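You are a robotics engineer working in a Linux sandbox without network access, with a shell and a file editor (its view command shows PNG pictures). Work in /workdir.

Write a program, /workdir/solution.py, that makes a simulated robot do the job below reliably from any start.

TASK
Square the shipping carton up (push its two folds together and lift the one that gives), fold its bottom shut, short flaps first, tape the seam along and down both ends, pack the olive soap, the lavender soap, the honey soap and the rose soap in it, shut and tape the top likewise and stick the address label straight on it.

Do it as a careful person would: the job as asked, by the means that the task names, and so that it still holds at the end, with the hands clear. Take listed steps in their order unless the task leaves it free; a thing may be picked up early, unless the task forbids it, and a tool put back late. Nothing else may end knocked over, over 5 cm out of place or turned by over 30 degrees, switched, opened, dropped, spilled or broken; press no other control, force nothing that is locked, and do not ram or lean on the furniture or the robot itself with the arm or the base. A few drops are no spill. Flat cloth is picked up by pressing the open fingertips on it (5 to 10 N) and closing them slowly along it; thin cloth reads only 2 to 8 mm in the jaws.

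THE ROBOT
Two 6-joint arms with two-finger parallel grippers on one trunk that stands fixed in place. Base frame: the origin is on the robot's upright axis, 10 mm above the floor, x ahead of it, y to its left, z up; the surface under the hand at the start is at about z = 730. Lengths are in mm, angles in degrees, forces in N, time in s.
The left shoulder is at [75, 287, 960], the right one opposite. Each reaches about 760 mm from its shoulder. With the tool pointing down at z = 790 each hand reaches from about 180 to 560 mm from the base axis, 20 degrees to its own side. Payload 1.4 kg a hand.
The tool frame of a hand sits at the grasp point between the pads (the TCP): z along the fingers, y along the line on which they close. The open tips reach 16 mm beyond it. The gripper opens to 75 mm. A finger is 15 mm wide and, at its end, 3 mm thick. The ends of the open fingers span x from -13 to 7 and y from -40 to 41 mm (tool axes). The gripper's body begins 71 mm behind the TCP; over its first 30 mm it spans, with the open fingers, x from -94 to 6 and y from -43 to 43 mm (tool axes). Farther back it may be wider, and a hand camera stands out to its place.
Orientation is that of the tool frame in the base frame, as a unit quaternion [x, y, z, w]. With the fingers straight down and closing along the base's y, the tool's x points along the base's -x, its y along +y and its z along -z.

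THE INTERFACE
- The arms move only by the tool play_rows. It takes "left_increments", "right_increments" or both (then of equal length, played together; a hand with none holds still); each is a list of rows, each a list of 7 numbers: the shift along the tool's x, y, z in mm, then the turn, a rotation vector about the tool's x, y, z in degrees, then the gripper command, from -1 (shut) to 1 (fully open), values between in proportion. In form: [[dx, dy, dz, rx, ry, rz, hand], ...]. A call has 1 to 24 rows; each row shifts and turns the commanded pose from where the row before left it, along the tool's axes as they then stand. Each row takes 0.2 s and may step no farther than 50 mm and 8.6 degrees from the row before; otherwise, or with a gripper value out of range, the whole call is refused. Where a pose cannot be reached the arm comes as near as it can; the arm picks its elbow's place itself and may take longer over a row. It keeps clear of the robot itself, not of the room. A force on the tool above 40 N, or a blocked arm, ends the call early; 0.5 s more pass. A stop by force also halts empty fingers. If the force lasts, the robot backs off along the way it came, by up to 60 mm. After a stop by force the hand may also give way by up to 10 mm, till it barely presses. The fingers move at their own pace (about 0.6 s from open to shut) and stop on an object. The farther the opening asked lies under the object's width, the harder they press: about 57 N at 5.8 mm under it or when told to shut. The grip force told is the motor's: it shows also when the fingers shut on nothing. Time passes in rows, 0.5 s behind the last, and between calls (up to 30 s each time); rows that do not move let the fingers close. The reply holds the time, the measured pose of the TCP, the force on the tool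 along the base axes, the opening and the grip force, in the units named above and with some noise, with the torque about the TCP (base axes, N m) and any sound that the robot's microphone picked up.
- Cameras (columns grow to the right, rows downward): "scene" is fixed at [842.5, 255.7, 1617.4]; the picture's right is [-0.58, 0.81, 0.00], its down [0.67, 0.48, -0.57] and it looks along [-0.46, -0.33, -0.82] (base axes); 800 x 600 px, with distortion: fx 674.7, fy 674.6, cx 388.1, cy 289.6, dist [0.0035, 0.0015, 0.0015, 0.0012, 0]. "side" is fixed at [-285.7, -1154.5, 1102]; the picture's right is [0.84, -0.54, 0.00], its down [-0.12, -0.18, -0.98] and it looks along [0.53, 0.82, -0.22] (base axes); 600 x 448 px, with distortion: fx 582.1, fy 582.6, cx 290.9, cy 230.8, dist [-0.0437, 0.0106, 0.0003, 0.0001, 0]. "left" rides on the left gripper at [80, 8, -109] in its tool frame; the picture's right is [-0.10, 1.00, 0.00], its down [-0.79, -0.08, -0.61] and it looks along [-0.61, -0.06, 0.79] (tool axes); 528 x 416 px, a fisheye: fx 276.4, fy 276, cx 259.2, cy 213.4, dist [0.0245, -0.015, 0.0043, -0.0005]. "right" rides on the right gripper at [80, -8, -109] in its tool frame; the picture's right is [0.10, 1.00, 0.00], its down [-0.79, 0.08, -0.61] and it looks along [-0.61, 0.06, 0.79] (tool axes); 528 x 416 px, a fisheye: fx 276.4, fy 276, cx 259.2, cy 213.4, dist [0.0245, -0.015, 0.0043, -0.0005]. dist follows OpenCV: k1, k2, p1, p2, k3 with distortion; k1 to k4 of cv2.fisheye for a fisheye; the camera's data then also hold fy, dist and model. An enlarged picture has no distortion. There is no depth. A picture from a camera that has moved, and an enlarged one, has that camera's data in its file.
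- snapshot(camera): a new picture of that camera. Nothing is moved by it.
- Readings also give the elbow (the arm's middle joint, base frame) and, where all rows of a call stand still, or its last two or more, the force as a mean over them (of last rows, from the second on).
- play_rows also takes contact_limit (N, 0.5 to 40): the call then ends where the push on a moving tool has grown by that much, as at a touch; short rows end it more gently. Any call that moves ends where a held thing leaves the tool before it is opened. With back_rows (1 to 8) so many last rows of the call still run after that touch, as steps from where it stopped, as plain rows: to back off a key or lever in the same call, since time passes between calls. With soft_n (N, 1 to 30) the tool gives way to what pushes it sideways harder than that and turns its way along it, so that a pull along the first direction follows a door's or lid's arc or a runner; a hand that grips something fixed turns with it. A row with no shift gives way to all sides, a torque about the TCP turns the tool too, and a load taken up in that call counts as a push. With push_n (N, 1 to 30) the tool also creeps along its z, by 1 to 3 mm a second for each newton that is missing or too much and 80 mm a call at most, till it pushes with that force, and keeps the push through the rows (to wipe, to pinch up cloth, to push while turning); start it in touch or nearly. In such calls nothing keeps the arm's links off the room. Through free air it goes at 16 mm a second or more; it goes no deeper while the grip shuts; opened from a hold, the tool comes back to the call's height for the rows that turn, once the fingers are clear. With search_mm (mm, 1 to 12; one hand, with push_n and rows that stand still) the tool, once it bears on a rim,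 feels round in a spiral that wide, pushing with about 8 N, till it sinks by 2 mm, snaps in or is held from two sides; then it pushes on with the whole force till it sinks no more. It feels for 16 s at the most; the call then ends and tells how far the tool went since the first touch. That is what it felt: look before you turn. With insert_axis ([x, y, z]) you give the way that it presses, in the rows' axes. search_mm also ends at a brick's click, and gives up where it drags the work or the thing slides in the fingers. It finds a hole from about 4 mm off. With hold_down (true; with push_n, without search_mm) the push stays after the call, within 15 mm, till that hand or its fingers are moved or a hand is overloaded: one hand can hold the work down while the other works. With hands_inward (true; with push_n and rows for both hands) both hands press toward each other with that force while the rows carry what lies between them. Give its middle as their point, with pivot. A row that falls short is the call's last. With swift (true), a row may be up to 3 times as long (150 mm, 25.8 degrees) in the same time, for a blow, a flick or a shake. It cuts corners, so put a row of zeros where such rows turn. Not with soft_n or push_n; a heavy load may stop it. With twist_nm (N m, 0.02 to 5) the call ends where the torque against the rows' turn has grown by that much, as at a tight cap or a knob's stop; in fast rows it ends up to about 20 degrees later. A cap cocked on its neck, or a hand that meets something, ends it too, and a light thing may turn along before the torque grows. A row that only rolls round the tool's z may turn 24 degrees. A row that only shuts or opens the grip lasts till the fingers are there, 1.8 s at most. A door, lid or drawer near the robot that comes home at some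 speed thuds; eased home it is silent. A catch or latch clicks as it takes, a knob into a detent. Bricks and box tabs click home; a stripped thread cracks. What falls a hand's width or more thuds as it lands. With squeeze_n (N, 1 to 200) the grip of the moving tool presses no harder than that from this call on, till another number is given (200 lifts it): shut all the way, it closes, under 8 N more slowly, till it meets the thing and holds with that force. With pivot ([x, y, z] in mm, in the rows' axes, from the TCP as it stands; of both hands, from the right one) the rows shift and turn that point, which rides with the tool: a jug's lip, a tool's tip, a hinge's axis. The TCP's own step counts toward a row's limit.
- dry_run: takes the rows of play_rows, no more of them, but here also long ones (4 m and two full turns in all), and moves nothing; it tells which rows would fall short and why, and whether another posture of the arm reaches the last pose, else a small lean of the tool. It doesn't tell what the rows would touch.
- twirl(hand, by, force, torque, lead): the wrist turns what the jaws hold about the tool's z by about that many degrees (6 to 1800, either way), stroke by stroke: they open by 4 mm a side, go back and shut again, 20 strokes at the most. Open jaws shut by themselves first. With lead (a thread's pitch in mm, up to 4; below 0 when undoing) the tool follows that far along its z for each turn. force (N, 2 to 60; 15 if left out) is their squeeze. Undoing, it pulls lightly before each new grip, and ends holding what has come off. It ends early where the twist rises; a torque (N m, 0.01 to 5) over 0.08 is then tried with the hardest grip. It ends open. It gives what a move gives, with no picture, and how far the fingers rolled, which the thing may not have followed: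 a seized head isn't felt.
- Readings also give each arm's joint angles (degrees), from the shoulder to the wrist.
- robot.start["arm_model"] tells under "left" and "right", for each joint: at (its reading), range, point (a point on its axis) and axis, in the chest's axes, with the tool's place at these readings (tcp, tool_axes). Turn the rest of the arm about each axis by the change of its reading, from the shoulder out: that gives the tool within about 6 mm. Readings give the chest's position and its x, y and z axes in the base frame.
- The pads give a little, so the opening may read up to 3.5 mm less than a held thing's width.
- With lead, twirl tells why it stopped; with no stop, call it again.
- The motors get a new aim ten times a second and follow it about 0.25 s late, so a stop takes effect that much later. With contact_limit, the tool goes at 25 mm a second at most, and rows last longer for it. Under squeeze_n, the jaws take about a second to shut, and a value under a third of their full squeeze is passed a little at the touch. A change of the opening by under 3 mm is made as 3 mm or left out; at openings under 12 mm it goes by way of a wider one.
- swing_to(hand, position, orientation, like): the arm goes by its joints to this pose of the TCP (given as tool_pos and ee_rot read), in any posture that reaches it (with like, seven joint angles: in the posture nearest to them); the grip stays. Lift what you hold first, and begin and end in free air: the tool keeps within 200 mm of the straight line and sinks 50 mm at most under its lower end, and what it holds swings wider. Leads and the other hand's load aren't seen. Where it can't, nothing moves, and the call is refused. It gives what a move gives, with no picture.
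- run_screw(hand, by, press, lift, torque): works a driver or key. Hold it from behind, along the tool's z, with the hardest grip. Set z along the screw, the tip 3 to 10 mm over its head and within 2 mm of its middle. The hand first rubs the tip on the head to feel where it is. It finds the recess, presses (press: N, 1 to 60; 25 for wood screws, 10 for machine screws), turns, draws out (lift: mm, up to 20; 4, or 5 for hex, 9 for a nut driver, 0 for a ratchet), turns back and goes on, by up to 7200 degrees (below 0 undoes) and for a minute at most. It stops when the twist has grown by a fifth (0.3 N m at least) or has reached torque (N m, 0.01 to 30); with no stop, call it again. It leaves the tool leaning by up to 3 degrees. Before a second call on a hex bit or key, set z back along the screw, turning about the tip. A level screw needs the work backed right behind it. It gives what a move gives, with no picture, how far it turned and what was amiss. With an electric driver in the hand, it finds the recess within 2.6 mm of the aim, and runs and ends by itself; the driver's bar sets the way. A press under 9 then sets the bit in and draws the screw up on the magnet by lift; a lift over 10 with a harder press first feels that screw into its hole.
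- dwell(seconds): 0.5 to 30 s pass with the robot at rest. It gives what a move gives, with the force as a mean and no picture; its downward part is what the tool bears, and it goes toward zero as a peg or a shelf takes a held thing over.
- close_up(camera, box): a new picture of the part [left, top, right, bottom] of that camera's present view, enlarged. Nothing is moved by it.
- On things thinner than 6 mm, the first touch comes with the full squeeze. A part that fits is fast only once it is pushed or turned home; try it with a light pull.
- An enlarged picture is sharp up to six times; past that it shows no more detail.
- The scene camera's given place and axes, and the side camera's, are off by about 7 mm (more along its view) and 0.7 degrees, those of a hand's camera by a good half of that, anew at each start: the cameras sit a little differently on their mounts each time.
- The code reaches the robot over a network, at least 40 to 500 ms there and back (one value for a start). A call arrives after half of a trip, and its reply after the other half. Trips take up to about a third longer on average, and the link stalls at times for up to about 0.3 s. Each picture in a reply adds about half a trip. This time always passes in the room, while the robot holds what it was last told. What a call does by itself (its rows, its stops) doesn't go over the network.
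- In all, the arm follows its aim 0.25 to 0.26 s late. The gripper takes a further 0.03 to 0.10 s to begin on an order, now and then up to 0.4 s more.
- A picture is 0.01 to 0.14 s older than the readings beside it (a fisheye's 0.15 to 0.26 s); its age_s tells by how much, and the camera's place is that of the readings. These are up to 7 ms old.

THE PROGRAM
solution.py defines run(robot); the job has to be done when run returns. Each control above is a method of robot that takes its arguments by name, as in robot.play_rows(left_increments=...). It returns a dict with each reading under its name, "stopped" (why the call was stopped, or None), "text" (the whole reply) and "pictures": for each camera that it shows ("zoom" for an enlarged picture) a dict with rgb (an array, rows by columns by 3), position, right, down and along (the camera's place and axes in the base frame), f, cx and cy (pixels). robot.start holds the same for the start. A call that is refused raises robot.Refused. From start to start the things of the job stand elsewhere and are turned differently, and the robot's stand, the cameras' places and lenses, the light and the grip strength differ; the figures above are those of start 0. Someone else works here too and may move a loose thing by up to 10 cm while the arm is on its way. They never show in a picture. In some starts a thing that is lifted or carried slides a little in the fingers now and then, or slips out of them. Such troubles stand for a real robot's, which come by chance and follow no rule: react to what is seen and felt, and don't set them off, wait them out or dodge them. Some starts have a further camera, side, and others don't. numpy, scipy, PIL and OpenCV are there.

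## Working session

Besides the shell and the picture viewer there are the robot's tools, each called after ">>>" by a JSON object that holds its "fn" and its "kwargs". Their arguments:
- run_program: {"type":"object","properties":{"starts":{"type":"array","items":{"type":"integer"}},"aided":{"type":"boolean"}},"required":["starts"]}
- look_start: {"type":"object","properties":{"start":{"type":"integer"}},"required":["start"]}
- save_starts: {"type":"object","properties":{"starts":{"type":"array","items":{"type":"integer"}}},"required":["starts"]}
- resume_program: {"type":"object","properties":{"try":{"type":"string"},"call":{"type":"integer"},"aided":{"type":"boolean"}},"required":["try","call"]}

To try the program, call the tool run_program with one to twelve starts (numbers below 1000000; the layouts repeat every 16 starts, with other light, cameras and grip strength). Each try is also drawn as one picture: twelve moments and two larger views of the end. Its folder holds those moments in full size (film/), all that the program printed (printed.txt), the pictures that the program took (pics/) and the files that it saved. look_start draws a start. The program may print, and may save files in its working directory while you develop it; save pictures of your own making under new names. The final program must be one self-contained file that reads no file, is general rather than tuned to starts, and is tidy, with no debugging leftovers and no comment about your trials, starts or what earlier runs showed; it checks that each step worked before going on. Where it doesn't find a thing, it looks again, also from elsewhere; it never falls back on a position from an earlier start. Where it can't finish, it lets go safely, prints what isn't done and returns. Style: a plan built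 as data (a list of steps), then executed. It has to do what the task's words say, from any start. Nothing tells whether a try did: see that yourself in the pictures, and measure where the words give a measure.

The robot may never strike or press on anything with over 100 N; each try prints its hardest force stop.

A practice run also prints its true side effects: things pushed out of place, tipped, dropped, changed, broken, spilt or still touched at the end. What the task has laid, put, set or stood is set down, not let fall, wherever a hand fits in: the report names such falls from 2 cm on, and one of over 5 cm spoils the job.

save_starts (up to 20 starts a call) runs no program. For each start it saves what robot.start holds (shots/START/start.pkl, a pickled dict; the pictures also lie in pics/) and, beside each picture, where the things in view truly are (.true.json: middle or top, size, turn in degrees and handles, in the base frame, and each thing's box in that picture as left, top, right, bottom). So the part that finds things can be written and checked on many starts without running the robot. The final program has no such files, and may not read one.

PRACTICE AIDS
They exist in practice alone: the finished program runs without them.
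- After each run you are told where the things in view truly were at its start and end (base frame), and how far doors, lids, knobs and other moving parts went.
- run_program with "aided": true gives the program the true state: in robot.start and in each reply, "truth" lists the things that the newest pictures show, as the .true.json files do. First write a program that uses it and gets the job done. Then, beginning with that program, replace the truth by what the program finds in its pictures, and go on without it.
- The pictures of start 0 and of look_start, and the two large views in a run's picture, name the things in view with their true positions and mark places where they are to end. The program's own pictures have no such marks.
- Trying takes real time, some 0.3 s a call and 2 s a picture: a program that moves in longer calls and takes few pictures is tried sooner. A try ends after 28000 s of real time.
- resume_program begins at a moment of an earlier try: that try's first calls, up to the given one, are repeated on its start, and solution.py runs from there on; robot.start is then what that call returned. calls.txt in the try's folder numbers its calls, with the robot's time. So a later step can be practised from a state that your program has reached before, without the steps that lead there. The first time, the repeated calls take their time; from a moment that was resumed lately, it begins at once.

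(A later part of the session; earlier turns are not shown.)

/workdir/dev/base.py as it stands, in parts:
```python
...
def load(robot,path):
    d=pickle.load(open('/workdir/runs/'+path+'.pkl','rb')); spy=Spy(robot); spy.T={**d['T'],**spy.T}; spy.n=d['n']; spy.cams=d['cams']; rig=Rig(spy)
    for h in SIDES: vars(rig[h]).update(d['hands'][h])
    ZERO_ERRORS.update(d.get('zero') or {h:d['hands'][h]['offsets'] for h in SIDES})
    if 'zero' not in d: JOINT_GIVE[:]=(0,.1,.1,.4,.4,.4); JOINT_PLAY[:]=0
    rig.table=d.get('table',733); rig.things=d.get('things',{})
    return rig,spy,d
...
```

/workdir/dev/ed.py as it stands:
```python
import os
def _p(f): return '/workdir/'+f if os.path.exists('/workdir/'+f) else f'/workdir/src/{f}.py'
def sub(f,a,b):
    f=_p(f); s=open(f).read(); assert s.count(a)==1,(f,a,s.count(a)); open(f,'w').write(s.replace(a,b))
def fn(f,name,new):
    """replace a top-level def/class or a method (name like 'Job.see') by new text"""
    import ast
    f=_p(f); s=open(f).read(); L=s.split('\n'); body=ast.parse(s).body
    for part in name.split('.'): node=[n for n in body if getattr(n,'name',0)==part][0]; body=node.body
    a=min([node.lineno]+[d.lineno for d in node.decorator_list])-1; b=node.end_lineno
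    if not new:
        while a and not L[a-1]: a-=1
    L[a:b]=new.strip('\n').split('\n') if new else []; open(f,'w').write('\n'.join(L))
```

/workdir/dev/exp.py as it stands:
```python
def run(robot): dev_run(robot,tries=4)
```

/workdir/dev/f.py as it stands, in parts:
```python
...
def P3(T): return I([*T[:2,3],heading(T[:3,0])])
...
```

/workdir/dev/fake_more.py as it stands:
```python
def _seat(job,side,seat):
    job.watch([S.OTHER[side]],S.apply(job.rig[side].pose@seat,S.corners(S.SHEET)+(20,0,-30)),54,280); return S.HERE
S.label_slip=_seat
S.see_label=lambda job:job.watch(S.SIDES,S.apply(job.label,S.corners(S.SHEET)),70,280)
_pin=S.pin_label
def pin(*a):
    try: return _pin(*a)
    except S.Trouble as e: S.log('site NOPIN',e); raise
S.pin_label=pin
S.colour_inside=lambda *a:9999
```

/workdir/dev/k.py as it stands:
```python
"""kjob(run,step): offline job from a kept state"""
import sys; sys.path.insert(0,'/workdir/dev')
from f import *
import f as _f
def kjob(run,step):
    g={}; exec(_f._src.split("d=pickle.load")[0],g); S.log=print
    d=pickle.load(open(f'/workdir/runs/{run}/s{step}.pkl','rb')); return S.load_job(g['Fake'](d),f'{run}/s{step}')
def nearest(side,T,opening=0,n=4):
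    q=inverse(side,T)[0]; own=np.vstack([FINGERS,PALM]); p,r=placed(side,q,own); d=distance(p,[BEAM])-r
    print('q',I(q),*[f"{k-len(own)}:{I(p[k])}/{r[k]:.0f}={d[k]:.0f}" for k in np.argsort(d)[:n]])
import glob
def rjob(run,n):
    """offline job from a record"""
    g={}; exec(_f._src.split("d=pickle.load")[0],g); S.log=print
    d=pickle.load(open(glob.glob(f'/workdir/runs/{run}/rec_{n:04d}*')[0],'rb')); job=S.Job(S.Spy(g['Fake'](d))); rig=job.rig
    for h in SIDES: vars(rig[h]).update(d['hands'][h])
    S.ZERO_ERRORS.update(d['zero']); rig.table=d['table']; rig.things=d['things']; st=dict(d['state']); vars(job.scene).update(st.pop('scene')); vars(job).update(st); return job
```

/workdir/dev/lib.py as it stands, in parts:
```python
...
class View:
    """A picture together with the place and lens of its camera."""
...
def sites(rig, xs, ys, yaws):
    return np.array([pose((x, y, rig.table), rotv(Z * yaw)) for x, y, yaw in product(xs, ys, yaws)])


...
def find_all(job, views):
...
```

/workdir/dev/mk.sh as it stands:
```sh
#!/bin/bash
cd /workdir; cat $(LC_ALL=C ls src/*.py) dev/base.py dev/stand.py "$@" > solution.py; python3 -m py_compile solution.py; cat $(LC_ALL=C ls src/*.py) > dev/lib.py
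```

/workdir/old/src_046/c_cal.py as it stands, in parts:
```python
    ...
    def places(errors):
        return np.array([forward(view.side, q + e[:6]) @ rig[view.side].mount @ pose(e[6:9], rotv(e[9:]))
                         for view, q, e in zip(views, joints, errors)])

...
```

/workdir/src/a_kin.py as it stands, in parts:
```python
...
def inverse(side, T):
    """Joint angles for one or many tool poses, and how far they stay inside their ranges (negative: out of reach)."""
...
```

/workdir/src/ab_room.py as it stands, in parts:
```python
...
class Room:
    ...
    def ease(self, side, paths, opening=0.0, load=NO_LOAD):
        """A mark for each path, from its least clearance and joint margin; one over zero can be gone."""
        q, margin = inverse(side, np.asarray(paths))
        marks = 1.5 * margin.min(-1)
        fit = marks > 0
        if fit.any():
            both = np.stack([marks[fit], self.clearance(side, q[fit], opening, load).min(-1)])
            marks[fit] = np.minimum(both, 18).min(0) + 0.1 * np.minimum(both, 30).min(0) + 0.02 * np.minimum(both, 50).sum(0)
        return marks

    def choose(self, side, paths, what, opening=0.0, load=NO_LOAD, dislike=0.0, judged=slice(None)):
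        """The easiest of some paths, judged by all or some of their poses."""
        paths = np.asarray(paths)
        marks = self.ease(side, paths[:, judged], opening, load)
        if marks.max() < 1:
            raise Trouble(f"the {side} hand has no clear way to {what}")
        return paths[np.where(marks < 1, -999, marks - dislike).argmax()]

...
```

```bash
cd /workdir; cat src/d_see.py; cat dev/base.py | head -150
```

```text
# ---------------------------------------------------------------- seeing

CUBE = np.array(list(product((-1, 1), repeat=3)), float)


def corners(solid):
    return apply(inv(solid[0]), CUBE * solid[1])


def moved(solids, place):
    return [(inside @ inv(place), half) for inside, half in solids]


def entry(eye, rays, solids):
    """After how many of their lengths rays first meet one of the solids."""
    first = np.full(rays.shape[:-1], np.inf)
    for inside, half in solids:
        start, along = apply(inside, eye), 1 / (rays @ inside[:3, :3].T + 1e-12)
        near, far = (-start * along - half * np.abs(along)).max(-1), (-start * along + half * np.abs(along)).min(-1)
        first = np.where((near < far) & (far > 0), np.minimum(first, near), first)
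    return first


def tints(view, cast):
    """Redness, yellowness and brightness of each pixel, all against the bare table's."""
    light = np.log(cv2.GaussianBlur(view.rgb.astype(np.float32), (0, 0), 0.6) + 10)
    unclipped = step(light.max(-1), 5.58, 5.5)
    red, yellow = (light[..., k] - light[..., k + 1] - cast[k] * unclipped for k in (0, 1))
    table = light[..., 1][(view.clear > 0.9) & (red + yellow < -0.03) & (red < 0.03)]
    return red, yellow, light[..., 1] - (np.percentile(table, 60) if table.size > 500 else 4.8)


def colour_cast(views, table):
    """By how much a camera shows the table redder and yellower than it is."""
    points = grid(np.arange(400, 650, 8), np.arange(-450, 300, 8), table)
    seen = np.vstack([np.stack([view.sample(points, tint) for tint in tints(view, (0, 0))], -1)
                      [view.sample(points, view.clear) > 0.9] for view in views])
    warmth = seen[:, 0] + seen[:, 1]
    return np.median(seen[warmth < np.percentile(warmth, 15) + 0.08, :2], axis=0) - (-0.04, -0.11)


def card_look(red, yellow, bright):
    shade = np.clip(bright, -0.6, 0)
    return 2 * step(red + yellow + 0.3 * shade, 0.05, 0.28) * step(yellow + 0.1 * shade, 0.02, 0.12) * step(red, -0.05, 0) - 1


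def soap_look(red, yellow, bright):
    shade = np.minimum(bright, 0)
    return 2 * np.maximum.reduce([step(red + 0.3 * shade, 0.03, 0.12), step(yellow + 0.3 * shade, 0.02, 0.2),
                                  step(red - yellow, 0.17, 0.27), step(bright, 0.3, 0.6)]) - 1


def packed_look(*tint):
    return np.maximum(card_look(*tint), 0.7 * soap_look(*tint) - 0.3)


def paper_look(red, yellow, bright):
    return (2 * step(bright, 0.1, 0.5) - 1) * step(np.maximum(red, yellow), 0.14, 0.07)


def red_look(red, yellow, bright):
    own = step(red - np.abs(yellow), 0.08, 0.28)
    return own - (1 - own) * step(yellow, 0.25, 0.1) * step(bright, 0.65, 0.35)


def roll_look(red, yellow, bright):
    return 2 * np.maximum(step(red + yellow, 0.1, 0.45), step(bright, 0.2, 0.6)) - 1


def orange_look(red, yellow, bright):
    warm = step(red + yellow, 0.2, 0.5)
    return warm * step(red - yellow, 0.28, 0.08) - (1 - warm) * step(bright, 0.65, 0.35)


def table_look(red, yellow, bright):
    return 2 * step(red + yellow, 0.08, -0.06) - 1


def note_robot(view, mount):
    """Mark the pixels that the robot itself does not fill."""
    size = view.rgb.shape[1::-1]
    eye, tool = view.place[:3, 3], view.place @ inv(mount)
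    view.sparse_rays = view.rays(grid(np.arange(1.5, size[0], 4), np.arange(1.5, size[1], 4), 0)[..., :2].swapaxes(0, 1))
    joints, width, load = view.arms[OTHER[view.side]]
    centres, radii = bulk(OTHER[view.side], joints + ZERO_ERRORS[OTHER[view.side]], width, load)
    clear = ~hidden(eye, eye + 2000 * view.sparse_rays.reshape(-1, 3), centres, radii + 12)
    clear = clear.reshape(view.sparse_rays.shape[:2]) & np.isinf(entry(eye, view.sparse_rays, [BEAM]))
    clear &= np.isinf(entry(eye, view.sparse_rays, [block(tool, (-100, -92, -220), (14, 92, -61))]))
    clear &= view.sparse_rays @ view.place[:3, 2] > cs(60)
    view.clear = cv2.resize(clear.astype(np.float32), size)
    half = view.arms[view.side][1] / 2
    for s in (-1, 1):
        finger = [(x, s * (half + y), z) for x, thickness, z in (*FINGER, (8, 38, -64)) for y in (0, thickness)]
        outline = cv2.convexHull(view.project(apply(tool, finger)).astype(np.int32))
        cv2.polylines(cv2.fillConvexPoly(view.clear, outline, 0), [outline], True, 0, int(view.focal[0] / 40))


def evidence(view, look, others=(), middle=None, inland=None):
    """For each pixel: 1 where a thing shows, -1 where it surely is not, 0 where something else may hide it."""
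    layer = (look(*view.tints) * view.clear).astype(np.float32)
    eye, rays = view.place[:3, 3], view.sparse_rays
    met = entry(eye, rays, [(inside, half + 3) for inside, half in others])
    seen = np.isinf(met) if middle is None else met > np.linalg.norm(middle - eye)
    plain = np.isinf(met) if inland is None else np.isinf(met) & inland(eye, rays)
    seen, plain = (cv2.resize(mask.astype(np.float32), layer.shape[::-1]) for mask in (seen, plain))
    return seen * np.minimum(layer, layer * (0.3 + 0.7 * plain))


def from_above(views, layers, points):
    """The evidence of several views at a grid of points, the nearer and steeper ones counting more."""
    total, weights = 0, 0.03
    for view, layer in zip(views, layers):
        away = points - view.place[:3, 3]
        weight = 300 * np.abs(away[..., 2]) / (away**2).sum(-1)
        total, weights = total + weight * view.sample(points, layer), weights + weight * view.sample(points, view.clear)
    return (total / weights).astype(np.float32)


def search(views, shapes, heights, table, area=((100, 1000), (-800, 650)), yaws=range(0, 360, 10), cell=5.0):
    """The pose on the table at which cuts through a thing take in most evidence; shapes pairs layers with solids."""
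    reach = int(max(np.linalg.norm(corners(solid)[:, :2], axis=1).max() for _, own in shapes for solid in own) / cell) + 1
    xs, ys = (np.arange(low - reach * cell, high + reach * cell, cell) for low, high in area)
    offsets = cell * np.arange(-reach, reach + 1)
    scores = np.zeros((len(yaws), len(xs), len(ys)))
    for (layers, solids), height in product(shapes, heights):
        seen = from_above(views, layers, grid(xs, ys, table + height))
        for k, yaw in enumerate(yaws):
            cut = step(distance(grid(offsets, offsets, height) @ rotv(Z * yaw), solids), cell / 2, -cell / 2)
            scores[k] += cv2.filter2D(seen, -1, cut, borderType=cv2.BORDER_CONSTANT)
    scores = scores[:, reach:-reach, reach:-reach]
    k, i, j = np.unravel_index(scores.argmax(), scores.shape)
    return pose((xs[i + reach], ys[j + reach], table), rotv(Z * yaws[k]))


class Window:
    """A view's evidence round one point, without the lens's distortion."""

    def __init__(self, view, layer, middle, radius):
        self.eye = view.place[:3, 3]
        far = np.linalg.norm(middle - self.eye)
        self.axes = axes(middle - self.eye, view.place[:3, 1])
        wide = min(radius / far, 1.2)
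        self.half = int(np.clip(1.5 * view.focal[0] * wide, 30, 170))
        self.focal = self.half / wide
        offsets = np.arange(-self.half, self.half + 1)
        self.layer = view.sample(self.eye + grid(offsets, offsets, self.focal).swapaxes(0, 1) @ self.axes.T, layer)
        self.weight = 300 * far / self.focal**2  # a cell's area, counted more from close by
        self.far = far

    def cover(self, parts, screens=()):
        """The evidence inside the outline of some convex parts, each given by its corners.

        Screens are flat, and hide the parts from that side from which their corners run clockwise."""
        mask = np.zeros(self.layer.shape, np.uint8)
        for k, part in enumerate([*parts, *(screen for screen in screens if np.linalg.det(screen[:3] - self.eye) > 0)]):
            p = (part - self.eye) @ self.axes
            uv = 16 * (self.half + self.focal * p[:, :2] / np.maximum(p[:, 2:], 10))
            cv2.fillConvexPoly(mask, cv2.convexHull(uv.astype(np.int32)), int(k < len(parts)), shift=4)
        return self.layer[mask.view(bool)]

    def telling(self, parts):
        return np.abs(np.append(self.cover(parts), 0)).mean()**3 / self.far


def climb(score, start, steps, rounds=6):
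    """The best values near a start, found in ever finer steps."""
    best, most = vec(*start), score(vec(*start))
    single = np.eye(len(best))
    tries = [s * d for d in single for s in (1, -1)]
    tries += [s * single[i] + t * single[j] for i in range(min(len(best), 4)) for j in range(i) for s in (1, -1) for t in (1, -1)]
    for size in 0.5 ** np.arange(rounds):
        for _ in range(15):
            before = most
            for way in tries:
                values = best + size * way * steps
                if (got := score(values)) > most:
                    best, most = values, got
            if most == before:
                break
    return best


def fit(views, layers, shape, start, steps, margin=50, stiffness=0.0):
    """Bring a thing's outline onto the evidence. shape gives, for some values, the convex parts that go with each
    set of layers. Tells the values and the shares of the outline that speak for and against them."""
    points = np.vstack([part for parts in shape(vec(*start)) for part in parts])
    middle = (points.min(0) + points.max(0)) / 2
    radius = np.linalg.norm(points - middle, axis=1).max() + margin
    windows = [[Window(view, layer, middle, radius) for view, layer in zip(views, own)] for own in layers]

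    def covers(values):
        return [[w.weight * w.cover(parts) for w in own] for own, parts in zip(windows, shape(values))]

    telling = np.argsort([-w.telling(shape(vec(*start))[0]) for w in windows[0]])[:7]
    windows = [[own[k] for k in telling] for own in windows]
    values = climb(lambda v: sum(cover.sum() for own in covers(v) for cover in own) - np.abs(stiffness * (v - start)).sum(),
                   start, steps)
    inside = np.concatenate([[0]] + [w.cover(parts) for own, parts in zip(windows, shape(values)) for w in own])
    return values, np.mean(np.maximum(inside, 0)), np.mean(inside < -0.5)


def without_edges(view, solids):
    """The clear pixels of a view, but for those along the edges that some solids show."""
    eye, mask = view.place[:3, 3], view.clear.copy()
    points = np.vstack([np.linspace(own[a], own[a | bit], 60) for own in map(corners, solids)
                        for a in range(8) for bit in (1, 2, 4) if not a & bit])
    for u, v in view.project(points[entry(eye, points - eye, solids) > 0.98]):
        cv2.circle(mask, (round(u), round(v)), 4, 0, -1)
    return mask


def edge_support(view, mask, edges, solids):
    """The length of some edges along which the picture shows a step or a line, less some for where it shows none."""
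    eye = view.place[:3, 3]
    points = np.linspace(edges[:, 0], edges[:, 1], 14, axis=1)[:, 1:-1]
    along = edges[:, 1:] - edges[:, :1]
    across = np.cross(points - eye, along)
    length = np.linalg.norm(across, axis=-1) / np.linalg.norm(points - eye, axis=-1)
    across /= np.linalg.norm(across, axis=-1, keepdims=True)
    a, b, c = (view.sample(points + d * across, view.tints[2]) for d in (-4, 0, 4))
    strength = step(np.abs(a - c) + 0.5 * np.abs(b - (a + c) / 2), 0.02, 0.3)
    shown = view.sample(points, mask) * (entry(eye, points - eye, solids) > 0.98)
    return ((strength - 0.3) * shown * length).mean(1).sum()


def slid(place, values):
    """A pose moved on the level: ahead, to its left and round."""
    flat = pose(place[:3, 3], rotv(Z * heading(place[:3, 0])))
    return flat @ pose((*values[:2], 0), rotv(Z * values[2])) @ inv(flat) @ place


def settle(views, shapes, place):
    """The pose near a given one at which a rigid thing fits best, and the shares for and against it."""
    parts = [np.array([corners(solid) for solid in solids]) for _, solids in shapes]
    values, shown, amiss = fit(views, [layers for layers, _ in shapes],
                               lambda v: [apply(slid(place, v), own) for own in parts], (0, 0, 0), (6, 6, 4))
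    return slid(place, values), shown, amiss


def table_corner(views, table, things):
    """The table's near left corner: x runs inland from its front edge, y outward over its left edge."""
    layers = [evidence(view, table_look, things) for view in views]
    cell, best = 5.0, (-np.inf, None)
    xs, ys = np.arange(-100, 900, cell), np.arange(-700, 1000, cell)
    seen = from_above(views, layers, grid(xs, ys, table))
    for yaw in np.arange(-40, 40, 0.5):
        points = grid(xs, ys, table) @ rotv(Z * yaw).T
        at = ((points[..., :2] - (xs[0], ys[0])) / cell).astype(np.float32)
        turned = cv2.remap(seen, at[..., 1], at[..., 0], cv2.INTER_LINEAR)
        band = np.r_[-np.ones(8), 0, np.ones(8)]
        front = cv2.filter2D(turned, -1, band[:, None]).cumsum(1)
        left = cv2.filter2D(turned, -1, -band[None])[::-1].cumsum(0)[::-1]
        if (front + left).max() > best[0]:
            best = ((front + left).max(), pose(points.reshape(-1, 3)[(front + left).argmax()], rotv(Z * yaw)))
    return best[1]

import pickle, time, os, sys, traceback
np.set_printoptions(precision=1, suppress=True, linewidth=200)
_LOG = open('log.txt', 'w') if not os.environ.get('OFFLINE') else sys.stdout
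def log(*a):
    print(*a, file=_LOG); _LOG.flush()

class Spy:
    """dev wrapper: counts calls, keeps truth, saves debug pictures"""
    def __init__(s, robot):
        s.r=robot; s.start=robot.start; s.Refused=robot.Refused; s.n=0; s.T={}; s.k=0; s.cams={}; s.moved=-1; s.see(robot.start)
    def see(s,r):
        for t in r.get('truth',[]): s.T[t['name'].replace('shipping carton','').strip() or 'front wall']=dict(t,n=s.n)
    def __getattr__(s,name):
        def call(**kw):
            s.n+=1; r=getattr(s.r,name)(**kw); s.see(r)
            if name=='play_rows': s.moved=s.n
            if name in('play_rows','dwell'):
                extra=[l for l in r['text'].split('\n') if not l.startswith(('left_','right_','chest','time_s','left joints','right joints','stops so far','hardest'))]
                if extra and 'as much as was asked' not in extra[0]: log(f'  [{s.n}]',' / '.join(extra).replace(' hand out of reach, approached as far as the arm can',' SHORT').replace('the arm would meet the ','').replace('the force on the tool changed by as much as was asked','touch').split('; the commanded pose')[0][:150])
            return r
        return call
    def zoom(s, cam, p, size, tag=''):
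        if cam not in s.cams: s.cams[cam] = s.start['pictures'][cam] if cam in s.start['pictures'] else s.snapshot(camera=cam)['pictures'][cam]
        c = s.cams[cam]; d = np.asarray(p) - c['position']; z = d @ c['along']
        u, v = c['cx'] + c['f'] * (d @ c['right'])/z, c['cy'] + c['f'] * (d @ c['down'])/z; r = c['f'] * size / z / 2
        H,W=c['rgb'].shape[:2]; r=min(r,W/2-2); u=np.clip(u,r,W-r); v=np.clip(v,.75*r,H-.75*r)
        s.save(s.close_up(camera=cam,box=[int(a) for a in (u - r, v - .75 * r, u + r, v + .75 * r)])['pictures']['zoom']['rgb'],cam+'_'+tag)
    def save(s,rgb,tag):
        cv2.imwrite(f'{s.k:03d}_{tag}.png',rgb[...,::-1]); s.k+=1
    def carton(s, tag=''):
        f=s.T.get('front wall',{}); g=lambda n:f"{s.T[n]['now']:.0f}" if n in s.T and s.T[n]['n']>=s.n-1 else '?'
        log('  T',tag, *([I(f['centre']), f['yaw'], f['tilt']] if f.get('n',-9)>=s.n-1 else []),'W',g('left wall'),g('back wall'),*[e[0]+' '+','.join(g(f'{k} {e} flap') for k in ('left','right','front','back')) for e in ('bottom','top')])
def I(v): return ','.join(str(int(round(a))) for a in v)
def show(rig,tag,hs=SIDES):
    log(f'[{rig.robot.n}]',tag,*[f"|{h[0]} {I(rig[h].pose[:3,3])} e{I(rig[h].read[:3,3]-rig[h].aim[:3,3])} {apart(rig[h].read,rig[h].aim)[1]:.0f}d F{I(rig[h].force)} M{I(rig[h].moment*100)} w{rig[h].width}" for h in ([hs] if isinstance(hs,str) else hs)])
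def keep(rig,name,**more):
    rig.rest()
    pickle.dump(dict(hands={h:vars(rig[h]) for h in SIDES},zero=ZERO_ERRORS,table=rig.table,things=rig.things,T=rig.robot.T,cams=rig.robot.cams,n=rig.robot.n,**more),open(name+'.pkl','wb'))
def load(robot,path):
    d=pickle.load(open('/workdir/runs/'+path+'.pkl','rb')); spy=Spy(robot); spy.T={**d['T'],**spy.T}; spy.n=d['n']; spy.cams=d['cams']; rig=Rig(spy)
    for h in SIDES: vars(rig[h]).update(d['hands'][h])
    ZERO_ERRORS.update(d.get('zero') or {h:d['hands'][h]['offsets'] for h in SIDES})
    if 'zero' not in d: JOINT_GIVE[:]=(0,.1,.1,.4,.4,.4); JOINT_PLAY[:]=0
    rig.table=d.get('table',733); rig.things=d.get('things',{})
    return rig,spy,d
tip=touching
def true_things(rig):
    for n,t in rig.robot.T.items():
        if 'soap' in n or 'feeder' in n:
            s=vec(*t['size'])/2; rig.things[n]=[block(pose(t['centre'],rotv(Z*t['yaw'])),-s,s)]
def box_frame(spy,zt=733):
    f=spy.T['front wall']; new=lambda n:spy.T[n]['n']>=spy.n-1
    a,b=('front wall','back wall') if new('back wall') and new('front wall') else ('left wall','right wall')
    if not (new(a) and new(b)): log('  STALE')
    c=(vec(*spy.T[a]['centre'])+spy.T[b]['centre'])/2
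    return pose((c[0],c[1],zt),rotv(Z*f['yaw']))
```

```bash
cd /workdir; cat dev/f.py; cat dev/stand.py | head -120; cat dev/fake.py | head -80
```

```text
"""job(layout) = offline job on a cached scene"""
import os,sys,pickle,time; os.environ['OFFLINE']='1'; sys.path.insert(0,'/workdir'); sys.path.insert(0,'/workdir/dev')
_src=open('/workdir/dev/fake.py').read()
def mkjob(n,last=1):
    g={}; a=sys.argv; sys.argv=['',str(n),str(last)]; exec(_src.rsplit('print(f',1)[0],g); sys.argv=a; return g['job']
from solution import *
import solution as S

def why(rig,side,P,opening=0,load=NO_LOAD,more={}):
    q,m=inverse(side,np.reshape(P,(-1,4,4))); print('  q',[I(a) for a in q[[0,-1]]],'margin',I(m))
    R={**{n:Room(0,s) for n,s in {**rig.things,'beam':[BEAM],**more}.items()},'table':Room(rig.table,[]),'arm':Room(0,[],rig.room(side).other)}
    print('  ',{n:I(c) for n,r in R.items() if (c:=r.clearance(side,q,opening,load)).min()<20})
def P3(T): return I([*T[:2,3],heading(T[:3,0])])
def fails(rig,f,*a,show=True):
    try: f(*a); return 'ok'
    except Trouble as e:
        G={f.f_code.co_name:dict(f.f_locals) for f,l in traceback.walk_tb(e.__traceback__)}
        if 'choose' not in G: return [k for k in G if k not in('<lambda>','check')][-1]+(str(G['berth_pose']['k'])+':'+I([G['berth_pose']['marks'].max()]) if 'berth_pose' in G else '')
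        c=G['choose']
        if show: why(rig,c['side'],c['paths'][c['marks'].argmax()],c['opening'],more={'room':c['self'].solids})
        return f"{c['side'][0]}{c['marks'].max():.0f}n{c['paths'].shape[1]}"
def plot(job,pts=None,path='/workdir/dev/m.png'):
    im=np.full((350,560,3),255,np.uint8); px=lambda c:(((850,600)-c[:,:2])/2.3)[:,::-1].astype(np.int32)
    for x in range(100,900,100): cv2.polylines(im,[px(np.array([[x,-900],[x,900]]))],0,(225,225,225) if x!=400 else (170,170,170))
    for y in range(-700,600,100): cv2.polylines(im,[px(np.array([[0,y],[900,y]]))],0,(225,225,225) if y else (170,170,170))
    for n,sol in {**job.rig.things,'walls':moved([block(HERE,(0,0,0),(840,-1390,1))],job.scene.corner),'b':[BEAM]}.items():
        for s in sol: cv2.polylines(im,[cv2.convexHull(px(corners(s)))],True,(0,160,0) if n in SOAP_HUES else (0,0,0))
        if n in SOAP_HUES: cv2.putText(im,n[0],tuple(int(a) for a in px(corners(s)).mean(0)),0,.4,(0,0,0))
    for p in ([] if pts is None else px(pts)): cv2.circle(im,tuple(int(a) for a in p),2,(0,0,255),-1)
    return im

OFFLINE=bool(os.environ.get('OFFLINE')); PICS=True
def state_of(job): return dict({k:v for k,v in vars(job).items() if k not in('rig','scene')},scene={k:v for k,v in vars(job.scene).items() if k!='rig'})
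def record(job,kind,views,**more):
    if OFFLINE: return
    spy=job.rig.robot; V=[]
    for v in views: d={k:a for k,a in vars(v).items() if k not in('tints','clear','sparse_rays')}; d['rgb']=cv2.imencode('.png',v.rgb)[1]; V.append(d)
    pickle.dump(dict(kind=kind,views=V,T={n:t for n,t in spy.T.items() if t['n']>spy.moved},allT=spy.T,state=state_of(job),zero=ZERO_ERRORS,table=job.rig.table,things=job.rig.things,hands={h:vars(job.rig[h]) for h in SIDES},**more),open(f'rec_{spy.n:04d}_{kind}.pkl','wb'))
JOB=[None]
def rel(A,B): T=inv(A)@B; return I([*T[:2,3],wrap(heading(T[:3,0]),180)])
def log_fit(scene,name,views,near,place,shown,amiss):
    if near is not None: record(JOB[0],name,views,near=near,place=place); log(f'  [{scene.rig.robot.n}] {name} {views[-1].side[0]} d {rel(near,place)} q {shown*100:.0f}/{amiss*100:.0f}')
    elif shown<.38 or amiss>.1: log('  weak',name,round(shown,2),round(amiss,2))
def log_carton(job,views,state,shown,amiss,worked):
    record(job,'carton',views,got=state,worked=worked); old=job.lying if job.box is None else job.box; spy=job.rig.robot; T={n:t for n,t in spy.T.items() if t['n']>spy.moved}; tr=''
    if job.box is None: tr=[T[n]['now'] for n in('left wall','right wall') if n in T][:1]
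    else:
        tr=['?']*4
        for n,t in T.items():
            if ('bottom' if job.rim>130 else 'top')+' flap' in n: tr[int(round(heading(apply(inv(state[0]),t['pivot']))/90))%4]=f"{t['now']:.0f}"
        tr=','.join(tr)+f' sh {state[2]:.0f}/'+''.join([f"{T[n]['now']:.0f}" for n in('left wall','right wall') if n in T][:1])
    log(f'  [{spy.n}] carton {views[-1].side[0]} {I(state[0][:2,3])},{heading(state[0][:3,0]):.0f} d {rel(old,state[0])} a {I(np.ravel(state[1]))} true {tr} q {shown*100:.0f}/{amiss*100:.0f}')
def log_held(job,view,values,shown,amiss):
    record(job,'held',[view]); log(f'  [{job.rig.robot.n}] held',I(10*values),f'q {shown*100:.0f}/{amiss*100:.0f}')
def log_roller(job,top,stops):
    h=job.rig['right']; p=apply(h.pose@h.held,ROLLER)
    if len(stops)>1: log('   roller',I(apply(inv(top),p)-(stops[-1][0],0,stops[-1][1])),'at',I(stops[-1]))
    if len(stops)==2: DEV(job,'roll',(),p,380)
def DEV(job,tag,hs=(),p=None,size=480,cam='scene'):
    rig=job.rig
    if OFFLINE: return
    if hs: show(rig,tag,hs)
    if PICS and job.lying is not None: rig.robot.zoom(cam,(apply(job.lying,(60,0,60)) if job.box is None else apply(job.box,(0,0,job.rim))) if p is None else p,size,tag.split()[0])
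def keep_job(job,name): keep(job.rig,name,state=state_of(job))
def load_job(robot,path):
    rig,spy,d=load(robot,path); z=dict(ZERO_ERRORS); job=Job(spy); ZERO_ERRORS.update(z); job.rig=job.scene.rig=rig; st=dict(d['state']); vars(job.scene).update(st.pop('scene')); vars(job).update(st); return job
def dev_run(robot,first=0,last=99,path=None,tries=1,resume=()):
    if robot.start['time_s']>1:
        def miss(p): d=pickle.load(open(f'/workdir/runs/{p[0]}/s{p[1]}.pkl','rb')); return sum(np.linalg.norm(d['hands'][h]['read'][:3,3]-robot.start[h+'_tool_pos']) for h in SIDES)
        path,first=min(resume,key=miss)
    global TRIES; TRIES=tries
    job=JOB[0]=load_job(robot,f'{path}/s{first}') if path else Job(Spy(robot))
    for k,(what,do,*args) in list(enumerate(PLAN))[first:last]:
        if k>first: keep_job(job,f's{k}')
        log(f'#{k} [{job.rig.robot.n}] {job.rig.reply["time_s"]:.0f}s',what)
        if not carry_out(job,what,do,*args): log('GAVE UP'); return
    if k+1==len(PLAN): let_go(job); DEV(job,'done',(),None,400)
    keep_job(job,f's{k+1}'); log(f'#{k+1} [{job.rig.robot.n}] end')
def DEV_MISHAP(job,e):
    log(f'TROUBLE [{job.rig.robot.n}]',str(e)[:110] if isinstance(e,Trouble) else traceback.format_exc()[-900:],'@'+'>'.join(f'{x.name}' for x in traceback.extract_tb(e.__traceback__)[1:-1])); DEV(job,'fail')
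def log_lift(job,lift,angle):
    if OFFLINE or angle>35: return
    r=job.rig; L=inv(job.lying); p=apply(L@r['right'].pose,(0,39*np.sign(lift[0][:3,1]@job.lying[:3,0]),16))
    log('   lift',angle,'r',I(p),'F',I(L[:3,:3]@r['right'].force),'l',I(apply(L@r['left'].pose,TIP)),'felt',round(apply(L@lift[2],(0,39*np.sign(lift[0][:3,1]@job.lying[:3,0]),16))[2],1))
    if os.environ.get('LIFTPIC') and angle in(2,12,35): DEV(job,'lift',(),apply(job.lying,(200,0,30)),300)
"""offline dry run of the whole PLAN on cached scenes: perfect tracking, no pictures. usage: fake.py layout [first last]"""
import os,sys,pickle,time; os.environ['OFFLINE']='1'; os.environ['OMP_NUM_THREADS']=os.environ['OPENBLAS_NUM_THREADS']='1'; os.chdir('/tmp'); sys.path.insert(0,'/workdir')
import solution as S, numpy as np
class Fake:
    class Refused(Exception): pass
    def __init__(s,d):
        s.T={h:d['hands'][h]['aim'].copy() for h in S.SIDES}; s.w={h:d['hands'][h]['width'] for h in S.SIDES}; s.t=0; s.start=s.r()
    def r(s):
        o=dict(stopped=None,text='time_s',pictures={},time_s=s.t)
        for h in S.SIDES:
            o.update({h+'_joint angles':S.joints_told(h,S.inverse(h,s.T[h])[0]),h+'_tool_pos':s.T[h][:3,3].copy(),h+'_wrist_force':[0,0,0],h+'_moment':[0,0,0],h+'_gripper_width':s.w[h]})
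        return o
    def play_rows(s,**k):
        for h in S.SIDES:
            for r in k.get(h+'_increments',[]):
                assert np.linalg.norm(r[:3])<=50 and np.linalg.norm(r[3:6])<=8.6
                s.T[h]=s.T[h]@S.pose(r[:3],S.rotv(r[3:6])); s.w[h]=round((r[6]+1)*37.5,1); n=len(k[h+'_increments'])
        s.t+=.2*n+.8; return s.r()
    def dwell(s,seconds): s.t+=seconds+.3; return s.r()
real=S.check
S.check=lambda f,m:real(f or not m.startswith(('no ','there is no','the right hand cannot')),m)
S.Job.look=lambda *a,**k:None; S.Scene.find=lambda *a:True; S.Scene.layers=lambda *a:None; S.fit_tube=lambda v,l,a,b:(a,b,1,0); S.fit_box=lambda v,l,b,r,a,s,w:(b,a,s,1,0)
S.log_carton=S.see_held_gun=S.log_roller=lambda *a:None; S.taped_share=lambda *a:1; S.Rig.feel_table=lambda *a:0
exec(open('/workdir/dev/fake_more.py').read())
out=[]; S.log=lambda *a:out.append(' '.join(map(str,a)).strip()) if str(a[0]).strip().startswith(tuple(os.environ.get('SHOW','site').split(','))) else None
d=pickle.load(open(f'/workdir/dev/scenes/{sys.argv[1]}.pkl','rb')); f=Fake(d); job=S.Job(S.Spy(f)); rig=job.rig; rig.table=d['table']; S.ZERO_ERRORS.update(d['zero'])
for h in S.SIDES: rig[h].mount=d['hands'][h]['mount']
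for n,P in d['places'].items(): job.scene.note(n,P,S.WALLS if n=='walls' else None)
job.scene.corner=d['places']['walls']; job.note_tube(job.scene['carton'],2); t0=time.time()
for k,(what,do,*args) in list(enumerate(S.PLAN))[1:int(sys.argv[2]) if sys.argv[2:] else 99]:
    try: do(job,*args)
    except S.Trouble as e:
        import traceback; job.F={f.f_code.co_name:dict(f.f_locals) for f,_ in traceback.walk_tb(e.__traceback__)}; out.append(f'FAIL #{k} {what}: {e} @'+'>'.join(x.name for x in traceback.extract_tb(e.__traceback__)[1:])); break
print(f'L{sys.argv[1]} robot {f.t:.0f}s cpu {time.time()-t0:.0f}s','|'.join(out).replace(' the carton ',' ').replace('site ','').replace('dislike ',''))
```

```bash
cd /workdir; cat dev/u.py | head -40; cat > dev/t36.py <<'E'
import resource
from k import *
import u
job=rjob('080_start127',58)
d=pickle.load(open('/workdir/runs/080_start127/rec_0058_survey.pkl','rb'))
views=[]
for v in d['views']:
    w=S.View.__new__(S.View); vars(w).update(v); w.rgb=cv2.imdecode(v['rgb'],1); views.append(w)
mem=lambda:resource.getrusage(resource.RUSAGE_SELF).ru_maxrss//1024
t=time.time(); print(mem())
S.find_all(job,views); print('find',time.time()-t,mem())
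print({n:P3(p) for n,p in job.scene.places.items()})
for n,f in (('work',work_site),('turn',turning_site),('pack',packing_site),('square',squaring_site)):
    job.sites[n]=f(job); print(n,time.time()-t,mem())
E
cd dev; python3 t36.py
```

```text
import sys,os; sys.path.insert(0,'/workdir/dev')
from lib import *
import pickle,glob
np.set_printoptions(precision=1,suppress=True,linewidth=200)
def views(path):
    out=[]
    for d in pickle.load(open(path,'rb')):
        v=View.__new__(View); vars(v).update(d); out.append(v)
    return out
def plan_view(v,F,xr,yr,z,res=0.5,grid=20):
    xs=np.arange(xr[0],xr[1],res); ys=np.arange(yr[1],yr[0],-res)
    G=np.stack([*np.meshgrid(xs,ys),np.full((len(ys),len(xs)),float(z))],-1)
    im=v.sample(apply(F,G))[...,::-1].copy(); o=im.copy()
    if grid:
        for x in range(int(np.ceil(xr[0]/grid))*grid,xr[1],grid):
            u=int(round((x-xr[0])/res)); cv2.line(o,(u,0),(u,9999),(0,255,0) if x else (0,255,255)); cv2.putText(im,str(x),(u+1,10),0,.33,(255,255,255))
        for y in range(int(np.ceil(yr[0]/grid))*grid,yr[1],grid):
            u=int(round((yr[1]-y)/res)); cv2.line(o,(0,u),(9999,u),(0,255,0) if y else (0,255,255)); cv2.putText(im,str(y),(1,u-1),0,.33,(255,255,255))
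    return cv2.addWeighted(im,.75,o,.25,0)
def why(side,P,solids,opening=0,other=None,load=NO_LOAD):
    q,m=inverse(side,np.array(P)); print('q',q,'margin',m)
    print('solids',[Room(0,[s]).clearance(side,q,opening,load).round() for s in solids], 'other',Room(0,[],other).clearance(side,q,opening,load).round())
def rec(path):
    d=pickle.load(open(path,'rb')); V=[]
    for e in d['views']:
        v=View.__new__(View); vars(v).update(e); v.rgb=cv2.imdecode(e['rgb'],1); V.append(v)
    d['views']=V; return d
def wire(im,v,P,col=(0,255,0),k=1,closed=True):
    P=np.asarray(P,float); Q=np.concatenate([np.linspace(a,b,8) for a,b in zip(P,np.roll(P,-1,0) if closed else P[1:])])
    cv2.polylines(im,[(((v.project(Q)+.5)*k-.5)*16).astype(np.int32)],False,col,1,cv2.LINE_AA,4)
def big(v,k=2): return cv2.resize(v.rgb[...,::-1],None,fx=k,fy=k,interpolation=cv2.INTER_CUBIC)
def mont(ims,cols,w=None,path='/workdir/dev/m.png'):
    if w: ims=[cv2.resize(i,(w,int(i.shape[0]*w/i.shape[1])),interpolation=cv2.INTER_AREA) for i in ims]
    H=max(i.shape[0] for i in ims); W=max(i.shape[1] for i in ims); o=np.zeros((H*-(-len(ims)//cols),W*cols,3),np.uint8)
    for k,i in enumerate(ims): o[k//cols*H:k//cols*H+i.shape[0],k%cols*W:k%cols*W+i.shape[1]]=i if i.ndim==3 else i[...,None]
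    cv2.imwrite(path,o)
def tpose(t): return pose(t['centre'],rotv(Z*t['yaw']))
def top(t): s=vec(*t['size'])/2; return apply(tpose(t),[s*(a,b,1) for a,b in ((-1,-1),(1,-1),(1,1),(-1,1))])
import types,time,warnings; warnings.simplefilter('ignore')
def prep(d):
144Traceback (most recent call last):
  File "/workdir/dev/t36.py", line 11, in <module>
    S.find_all(job,views); print('find',time.time()-t,mem())
    ~~~~~~~~~~^^^^^^^^^^^
  File "/workdir/solution.py", line 2894, in find_all
    for name, place in zip(alike, sorted((scene[name] for name in alike), key=lambda place: soap_hue(views, place))):
                                  ~~~~~~^^^^^^^^^^^^^^^^^^^^^^^^^^^^^^^^^^^^^^^^^^^^^^^^^^^^^^^^^^^^^^^^^^^^^^^^^^^
  File "/workdir/solution.py", line 2894, in <genexpr>
    for name, place in zip(alike, sorted((scene[name] for name in alike), key=lambda place: soap_hue(views, place))):
                                          ~~~~~^^^^^^
  File "/workdir/solution.py", line 1201, in __getitem__
    return self.places[name]
           ~~~~~~~~~~~^^^^^^
KeyError: 'honey'
```

```bash
cd /workdir; sed -n 40,60p dev/u.py; cat > dev/t36.py <<'E'
import resource,sys
sys.path.insert(0,'/workdir'); import os; os.environ['OFFLINE']='1'
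import solution as S0
keep={k:getattr(S0.Scene,k) for k in('find','layers')}
from k import *
job=rjob('080_start127',58)
for k,v in keep.items(): setattr(S.Scene,k,v)
d=pickle.load(open('/workdir/runs/080_start127/rec_0058_survey.pkl','rb'))
views=[]
for v in d['views']:
    w=S.View.__new__(S.View); vars(w).update(v); w.rgb=cv2.imdecode(v['rgb'],1); views.append(w)
mem=lambda:resource.getrusage(resource.RUSAGE_SELF).ru_maxrss//1024
t=time.time(); print(mem())
S.find_all(job,views); print('find',time.time()-t,mem())
print({n:P3(p) for n,p in job.scene.places.items()})
for n,f in (('work',work_site),('turn',turning_site),('pack',packing_site),('square',squaring_site)):
    job.sites[n]=f(job); print(n,time.time()-t,mem())
E
cd dev; python3 t36.py
```

```text
def prep(d):
    V=d['views']
    for k,v in enumerate(V):
        if not hasattr(v,'arms'):
            v.arms={h:(d['hands'][h]['joints'],d['hands'][h]['width'],NO_LOAD) for h in SIDES}
            if d['kind']=='survey': v.arms={w.side:(inverse(w.side,w.read)[0],75,NO_LOAD) for w in V[k//2*2:k//2*2+2]}
        note_robot(v,d['hands'][v.side]['mount']@d['hands'][v.side]['mount_error'])
    return V
def truths(d,T=None):
    T=T or d['allT']; o={}
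    for n,t in T.items():
        k={'front wall':'carton','red tape gun':'gun','address label':'label','carton leaflet':'leaflet'}.get(n,n.split()[0] if n.endswith('soap') and 'goal' not in n else None)
        if k: o[k]=pose((*(t['handles'][0] if k=='gun' else t['centre'])[:2],d['table']),rotv(Z*(t['yaw']+90*(k in('label','leaflet')))))
    return o
def I(v): return ','.join(str(int(round(a))) for a in v)
def draw(im,v,solids,col=(0,255,0),k=1):
    for s in solids:
        c=corners(s)
        for f in ((0,1,3,2),(4,5,7,6),(0,1,5,4),(2,3,7,6)): wire(im,v,c[list(f)],col,k)
import lib; lib.log_fit=lib.log=lambda *a:NoneTraceback (most recent call last):
  File "/workdir/dev/t36.py", line 7, in <module>
    for k,v in keep.items(): setattr(S.Scene,k,v)
               ^^^^^^^^^^
AttributeError: 'function' object has no attribute 'items'
```

```bash
cd /workdir/dev; sed -i 's/^keep=/KEEP=/; s/in keep.items/in KEEP.items/' t36.py; python3 t36.py
```

```text
129
find 14.099210262298584 384
{'walls': '240,383,-3', 'leaflet': '811,-380,-8', 'carton': '374,-286,-12', 'gun': '429,-612,25', 'label': '592,-66,15', 'olive': '280,-14,-34', 'lavender': '303,150,-88', 'rose': '486,63,-26', 'honey': '474,-44,-31'}
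  site shut 450,-180 -52 d 2
work 24.62674832344055 509
  site turn 410,-190 -78 d 2
turn 26.304529428482056 509
  site pack 365,-80 -146 d 3
pack 28.24410629272461 509
  site square 425,-100 -80 d 8
square 32.16918325424194 514
```

```bash
cd /workdir; grep -n "^def step" -A4 src/a_kin.py; python3 - <<'E'
import sys; sys.path.insert(0,'dev')
from ed import *
sub('src/d_see.py',"    red, yellow = (light[..., k] - light[..., k + 1] - cast[k] * unclipped for k in (0, 1))","    red, yellow = (light[..., k] - light[..., k + 1] - float(cast[k]) * unclipped for k in (0, 1))")
sub('src/ab_room.py','''        q, margin = inverse(side, np.asarray(paths))
        marks = 1.5''','''        paths = np.asarray(paths)
        if len(paths) > 1 and paths[..., 0, 0].size > 3000:
            return np.concatenate([self.ease(side, half, opening, load) for half in np.array_split(paths, 2)])
        q, margin = inverse(side, paths)
        marks = 1.5''')
E
dev/mk.sh dev/exp.py; cd dev; cat >> t36.py <<'E'
print(len(views),[(k,a.dtype,a.nbytes>>10) for k,a in vars(views[0]).items() if hasattr(a,'nbytes')],[a.dtype for a in views[0].tints])
E
python3 t36.py; grep -n "\.ease(" ../src/*.py | grep -v "75)\|60)" | cut -c1-220
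```

```text
82:def step(value, low, high):
83-    return np.clip((value - low) / (high - low), 0, 1)
84-
85-
86-def heading(v):
129
find 13.072807788848877 334
{'walls': '240,383,-3', 'leaflet': '811,-380,-8', 'carton': '374,-286,-12', 'gun': '429,-612,25', 'label': '592,-66,15', 'olive': '280,-14,-34', 'lavender': '303,150,-88', 'rose': '486,63,-26', 'honey': '474,-44,-31'}
  site shut 450,-180 -52 d 2
work 22.961663007736206 451
  site turn 410,-190 -78 d 2
turn 24.63115644454956 451
  site pack 365,-80 -146 d 3
pack 26.60344648361206 451
  site square 425,-100 -80 d 8
square 30.249439477920532 451
28 [('rgb', dtype('uint8'), 643), ('place', dtype('float64'), 0), ('focal', dtype('float64'), 0), ('centre', dtype('float64'), 0), ('dist', dtype('float64'), 0), ('read', dtype('float64'), 0), ('seat', dtype('float64'), 0), ('sparse_rays', dtype('float64'), 321), ('clear', dtype('float32'), 858)] [dtype('float32'), dtype('float32'), dtype('float32')]
../src/ab_room.py:148:            return np.concatenate([self.ease(side, half, opening, load) for half in np.array_split(paths, 2)])
../src/ab_room.py:160:        marks = self.ease(side, paths[:, judged], opening, load)
../src/e_job.py:66:        marks = sum(Room(rig.table, rig.solids(), (centres, radii + margin)).ease(side, poses[:, None], 75, hand.load)
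../src/e_job.py:77:            if side not in paths or other in paths and rig.room(other, *rig.things).ease(other, [paths[other][:1]])[0] < 15:
../src/e_job.py:88:        marks = np.array([room.ease(side, paths, opening) for side in SIDES])
../src/g_tape.py:23:    return np.minimum(room.ease("right", guns @ GUN_GRASP, 22), clear)
../src/h_turn.py:22:        marks = np.min([room.ease(side, ways[keep, k:k + 1]) for k, room in enumerate(rooms)], axis=0)
../src/i_soap.py:146:    marks = Room(rig.table, rig.solids("carton", *SOAPS) + sides).ease("left", np.stack([shift(0, 0, 130) @ low, low], 1), 62)
../src/j_label.py:36:    marks = np.array([np.minimum(room.ease(side, peels, 30)[:, None], Room(rig.table, rig.solids("carton"))
../src/j_label.py:37:                                 .ease(side, np.concatenate(lays), 12).reshape(lays.shape[:2])) for side in SIDES])
../src/k_site.py:96:    marks = [(room.ease(side, (poses[:, None, None] @ ways[:, judged]).reshape(len(poses) * len(ways), -1, 4, 4), opening)
```

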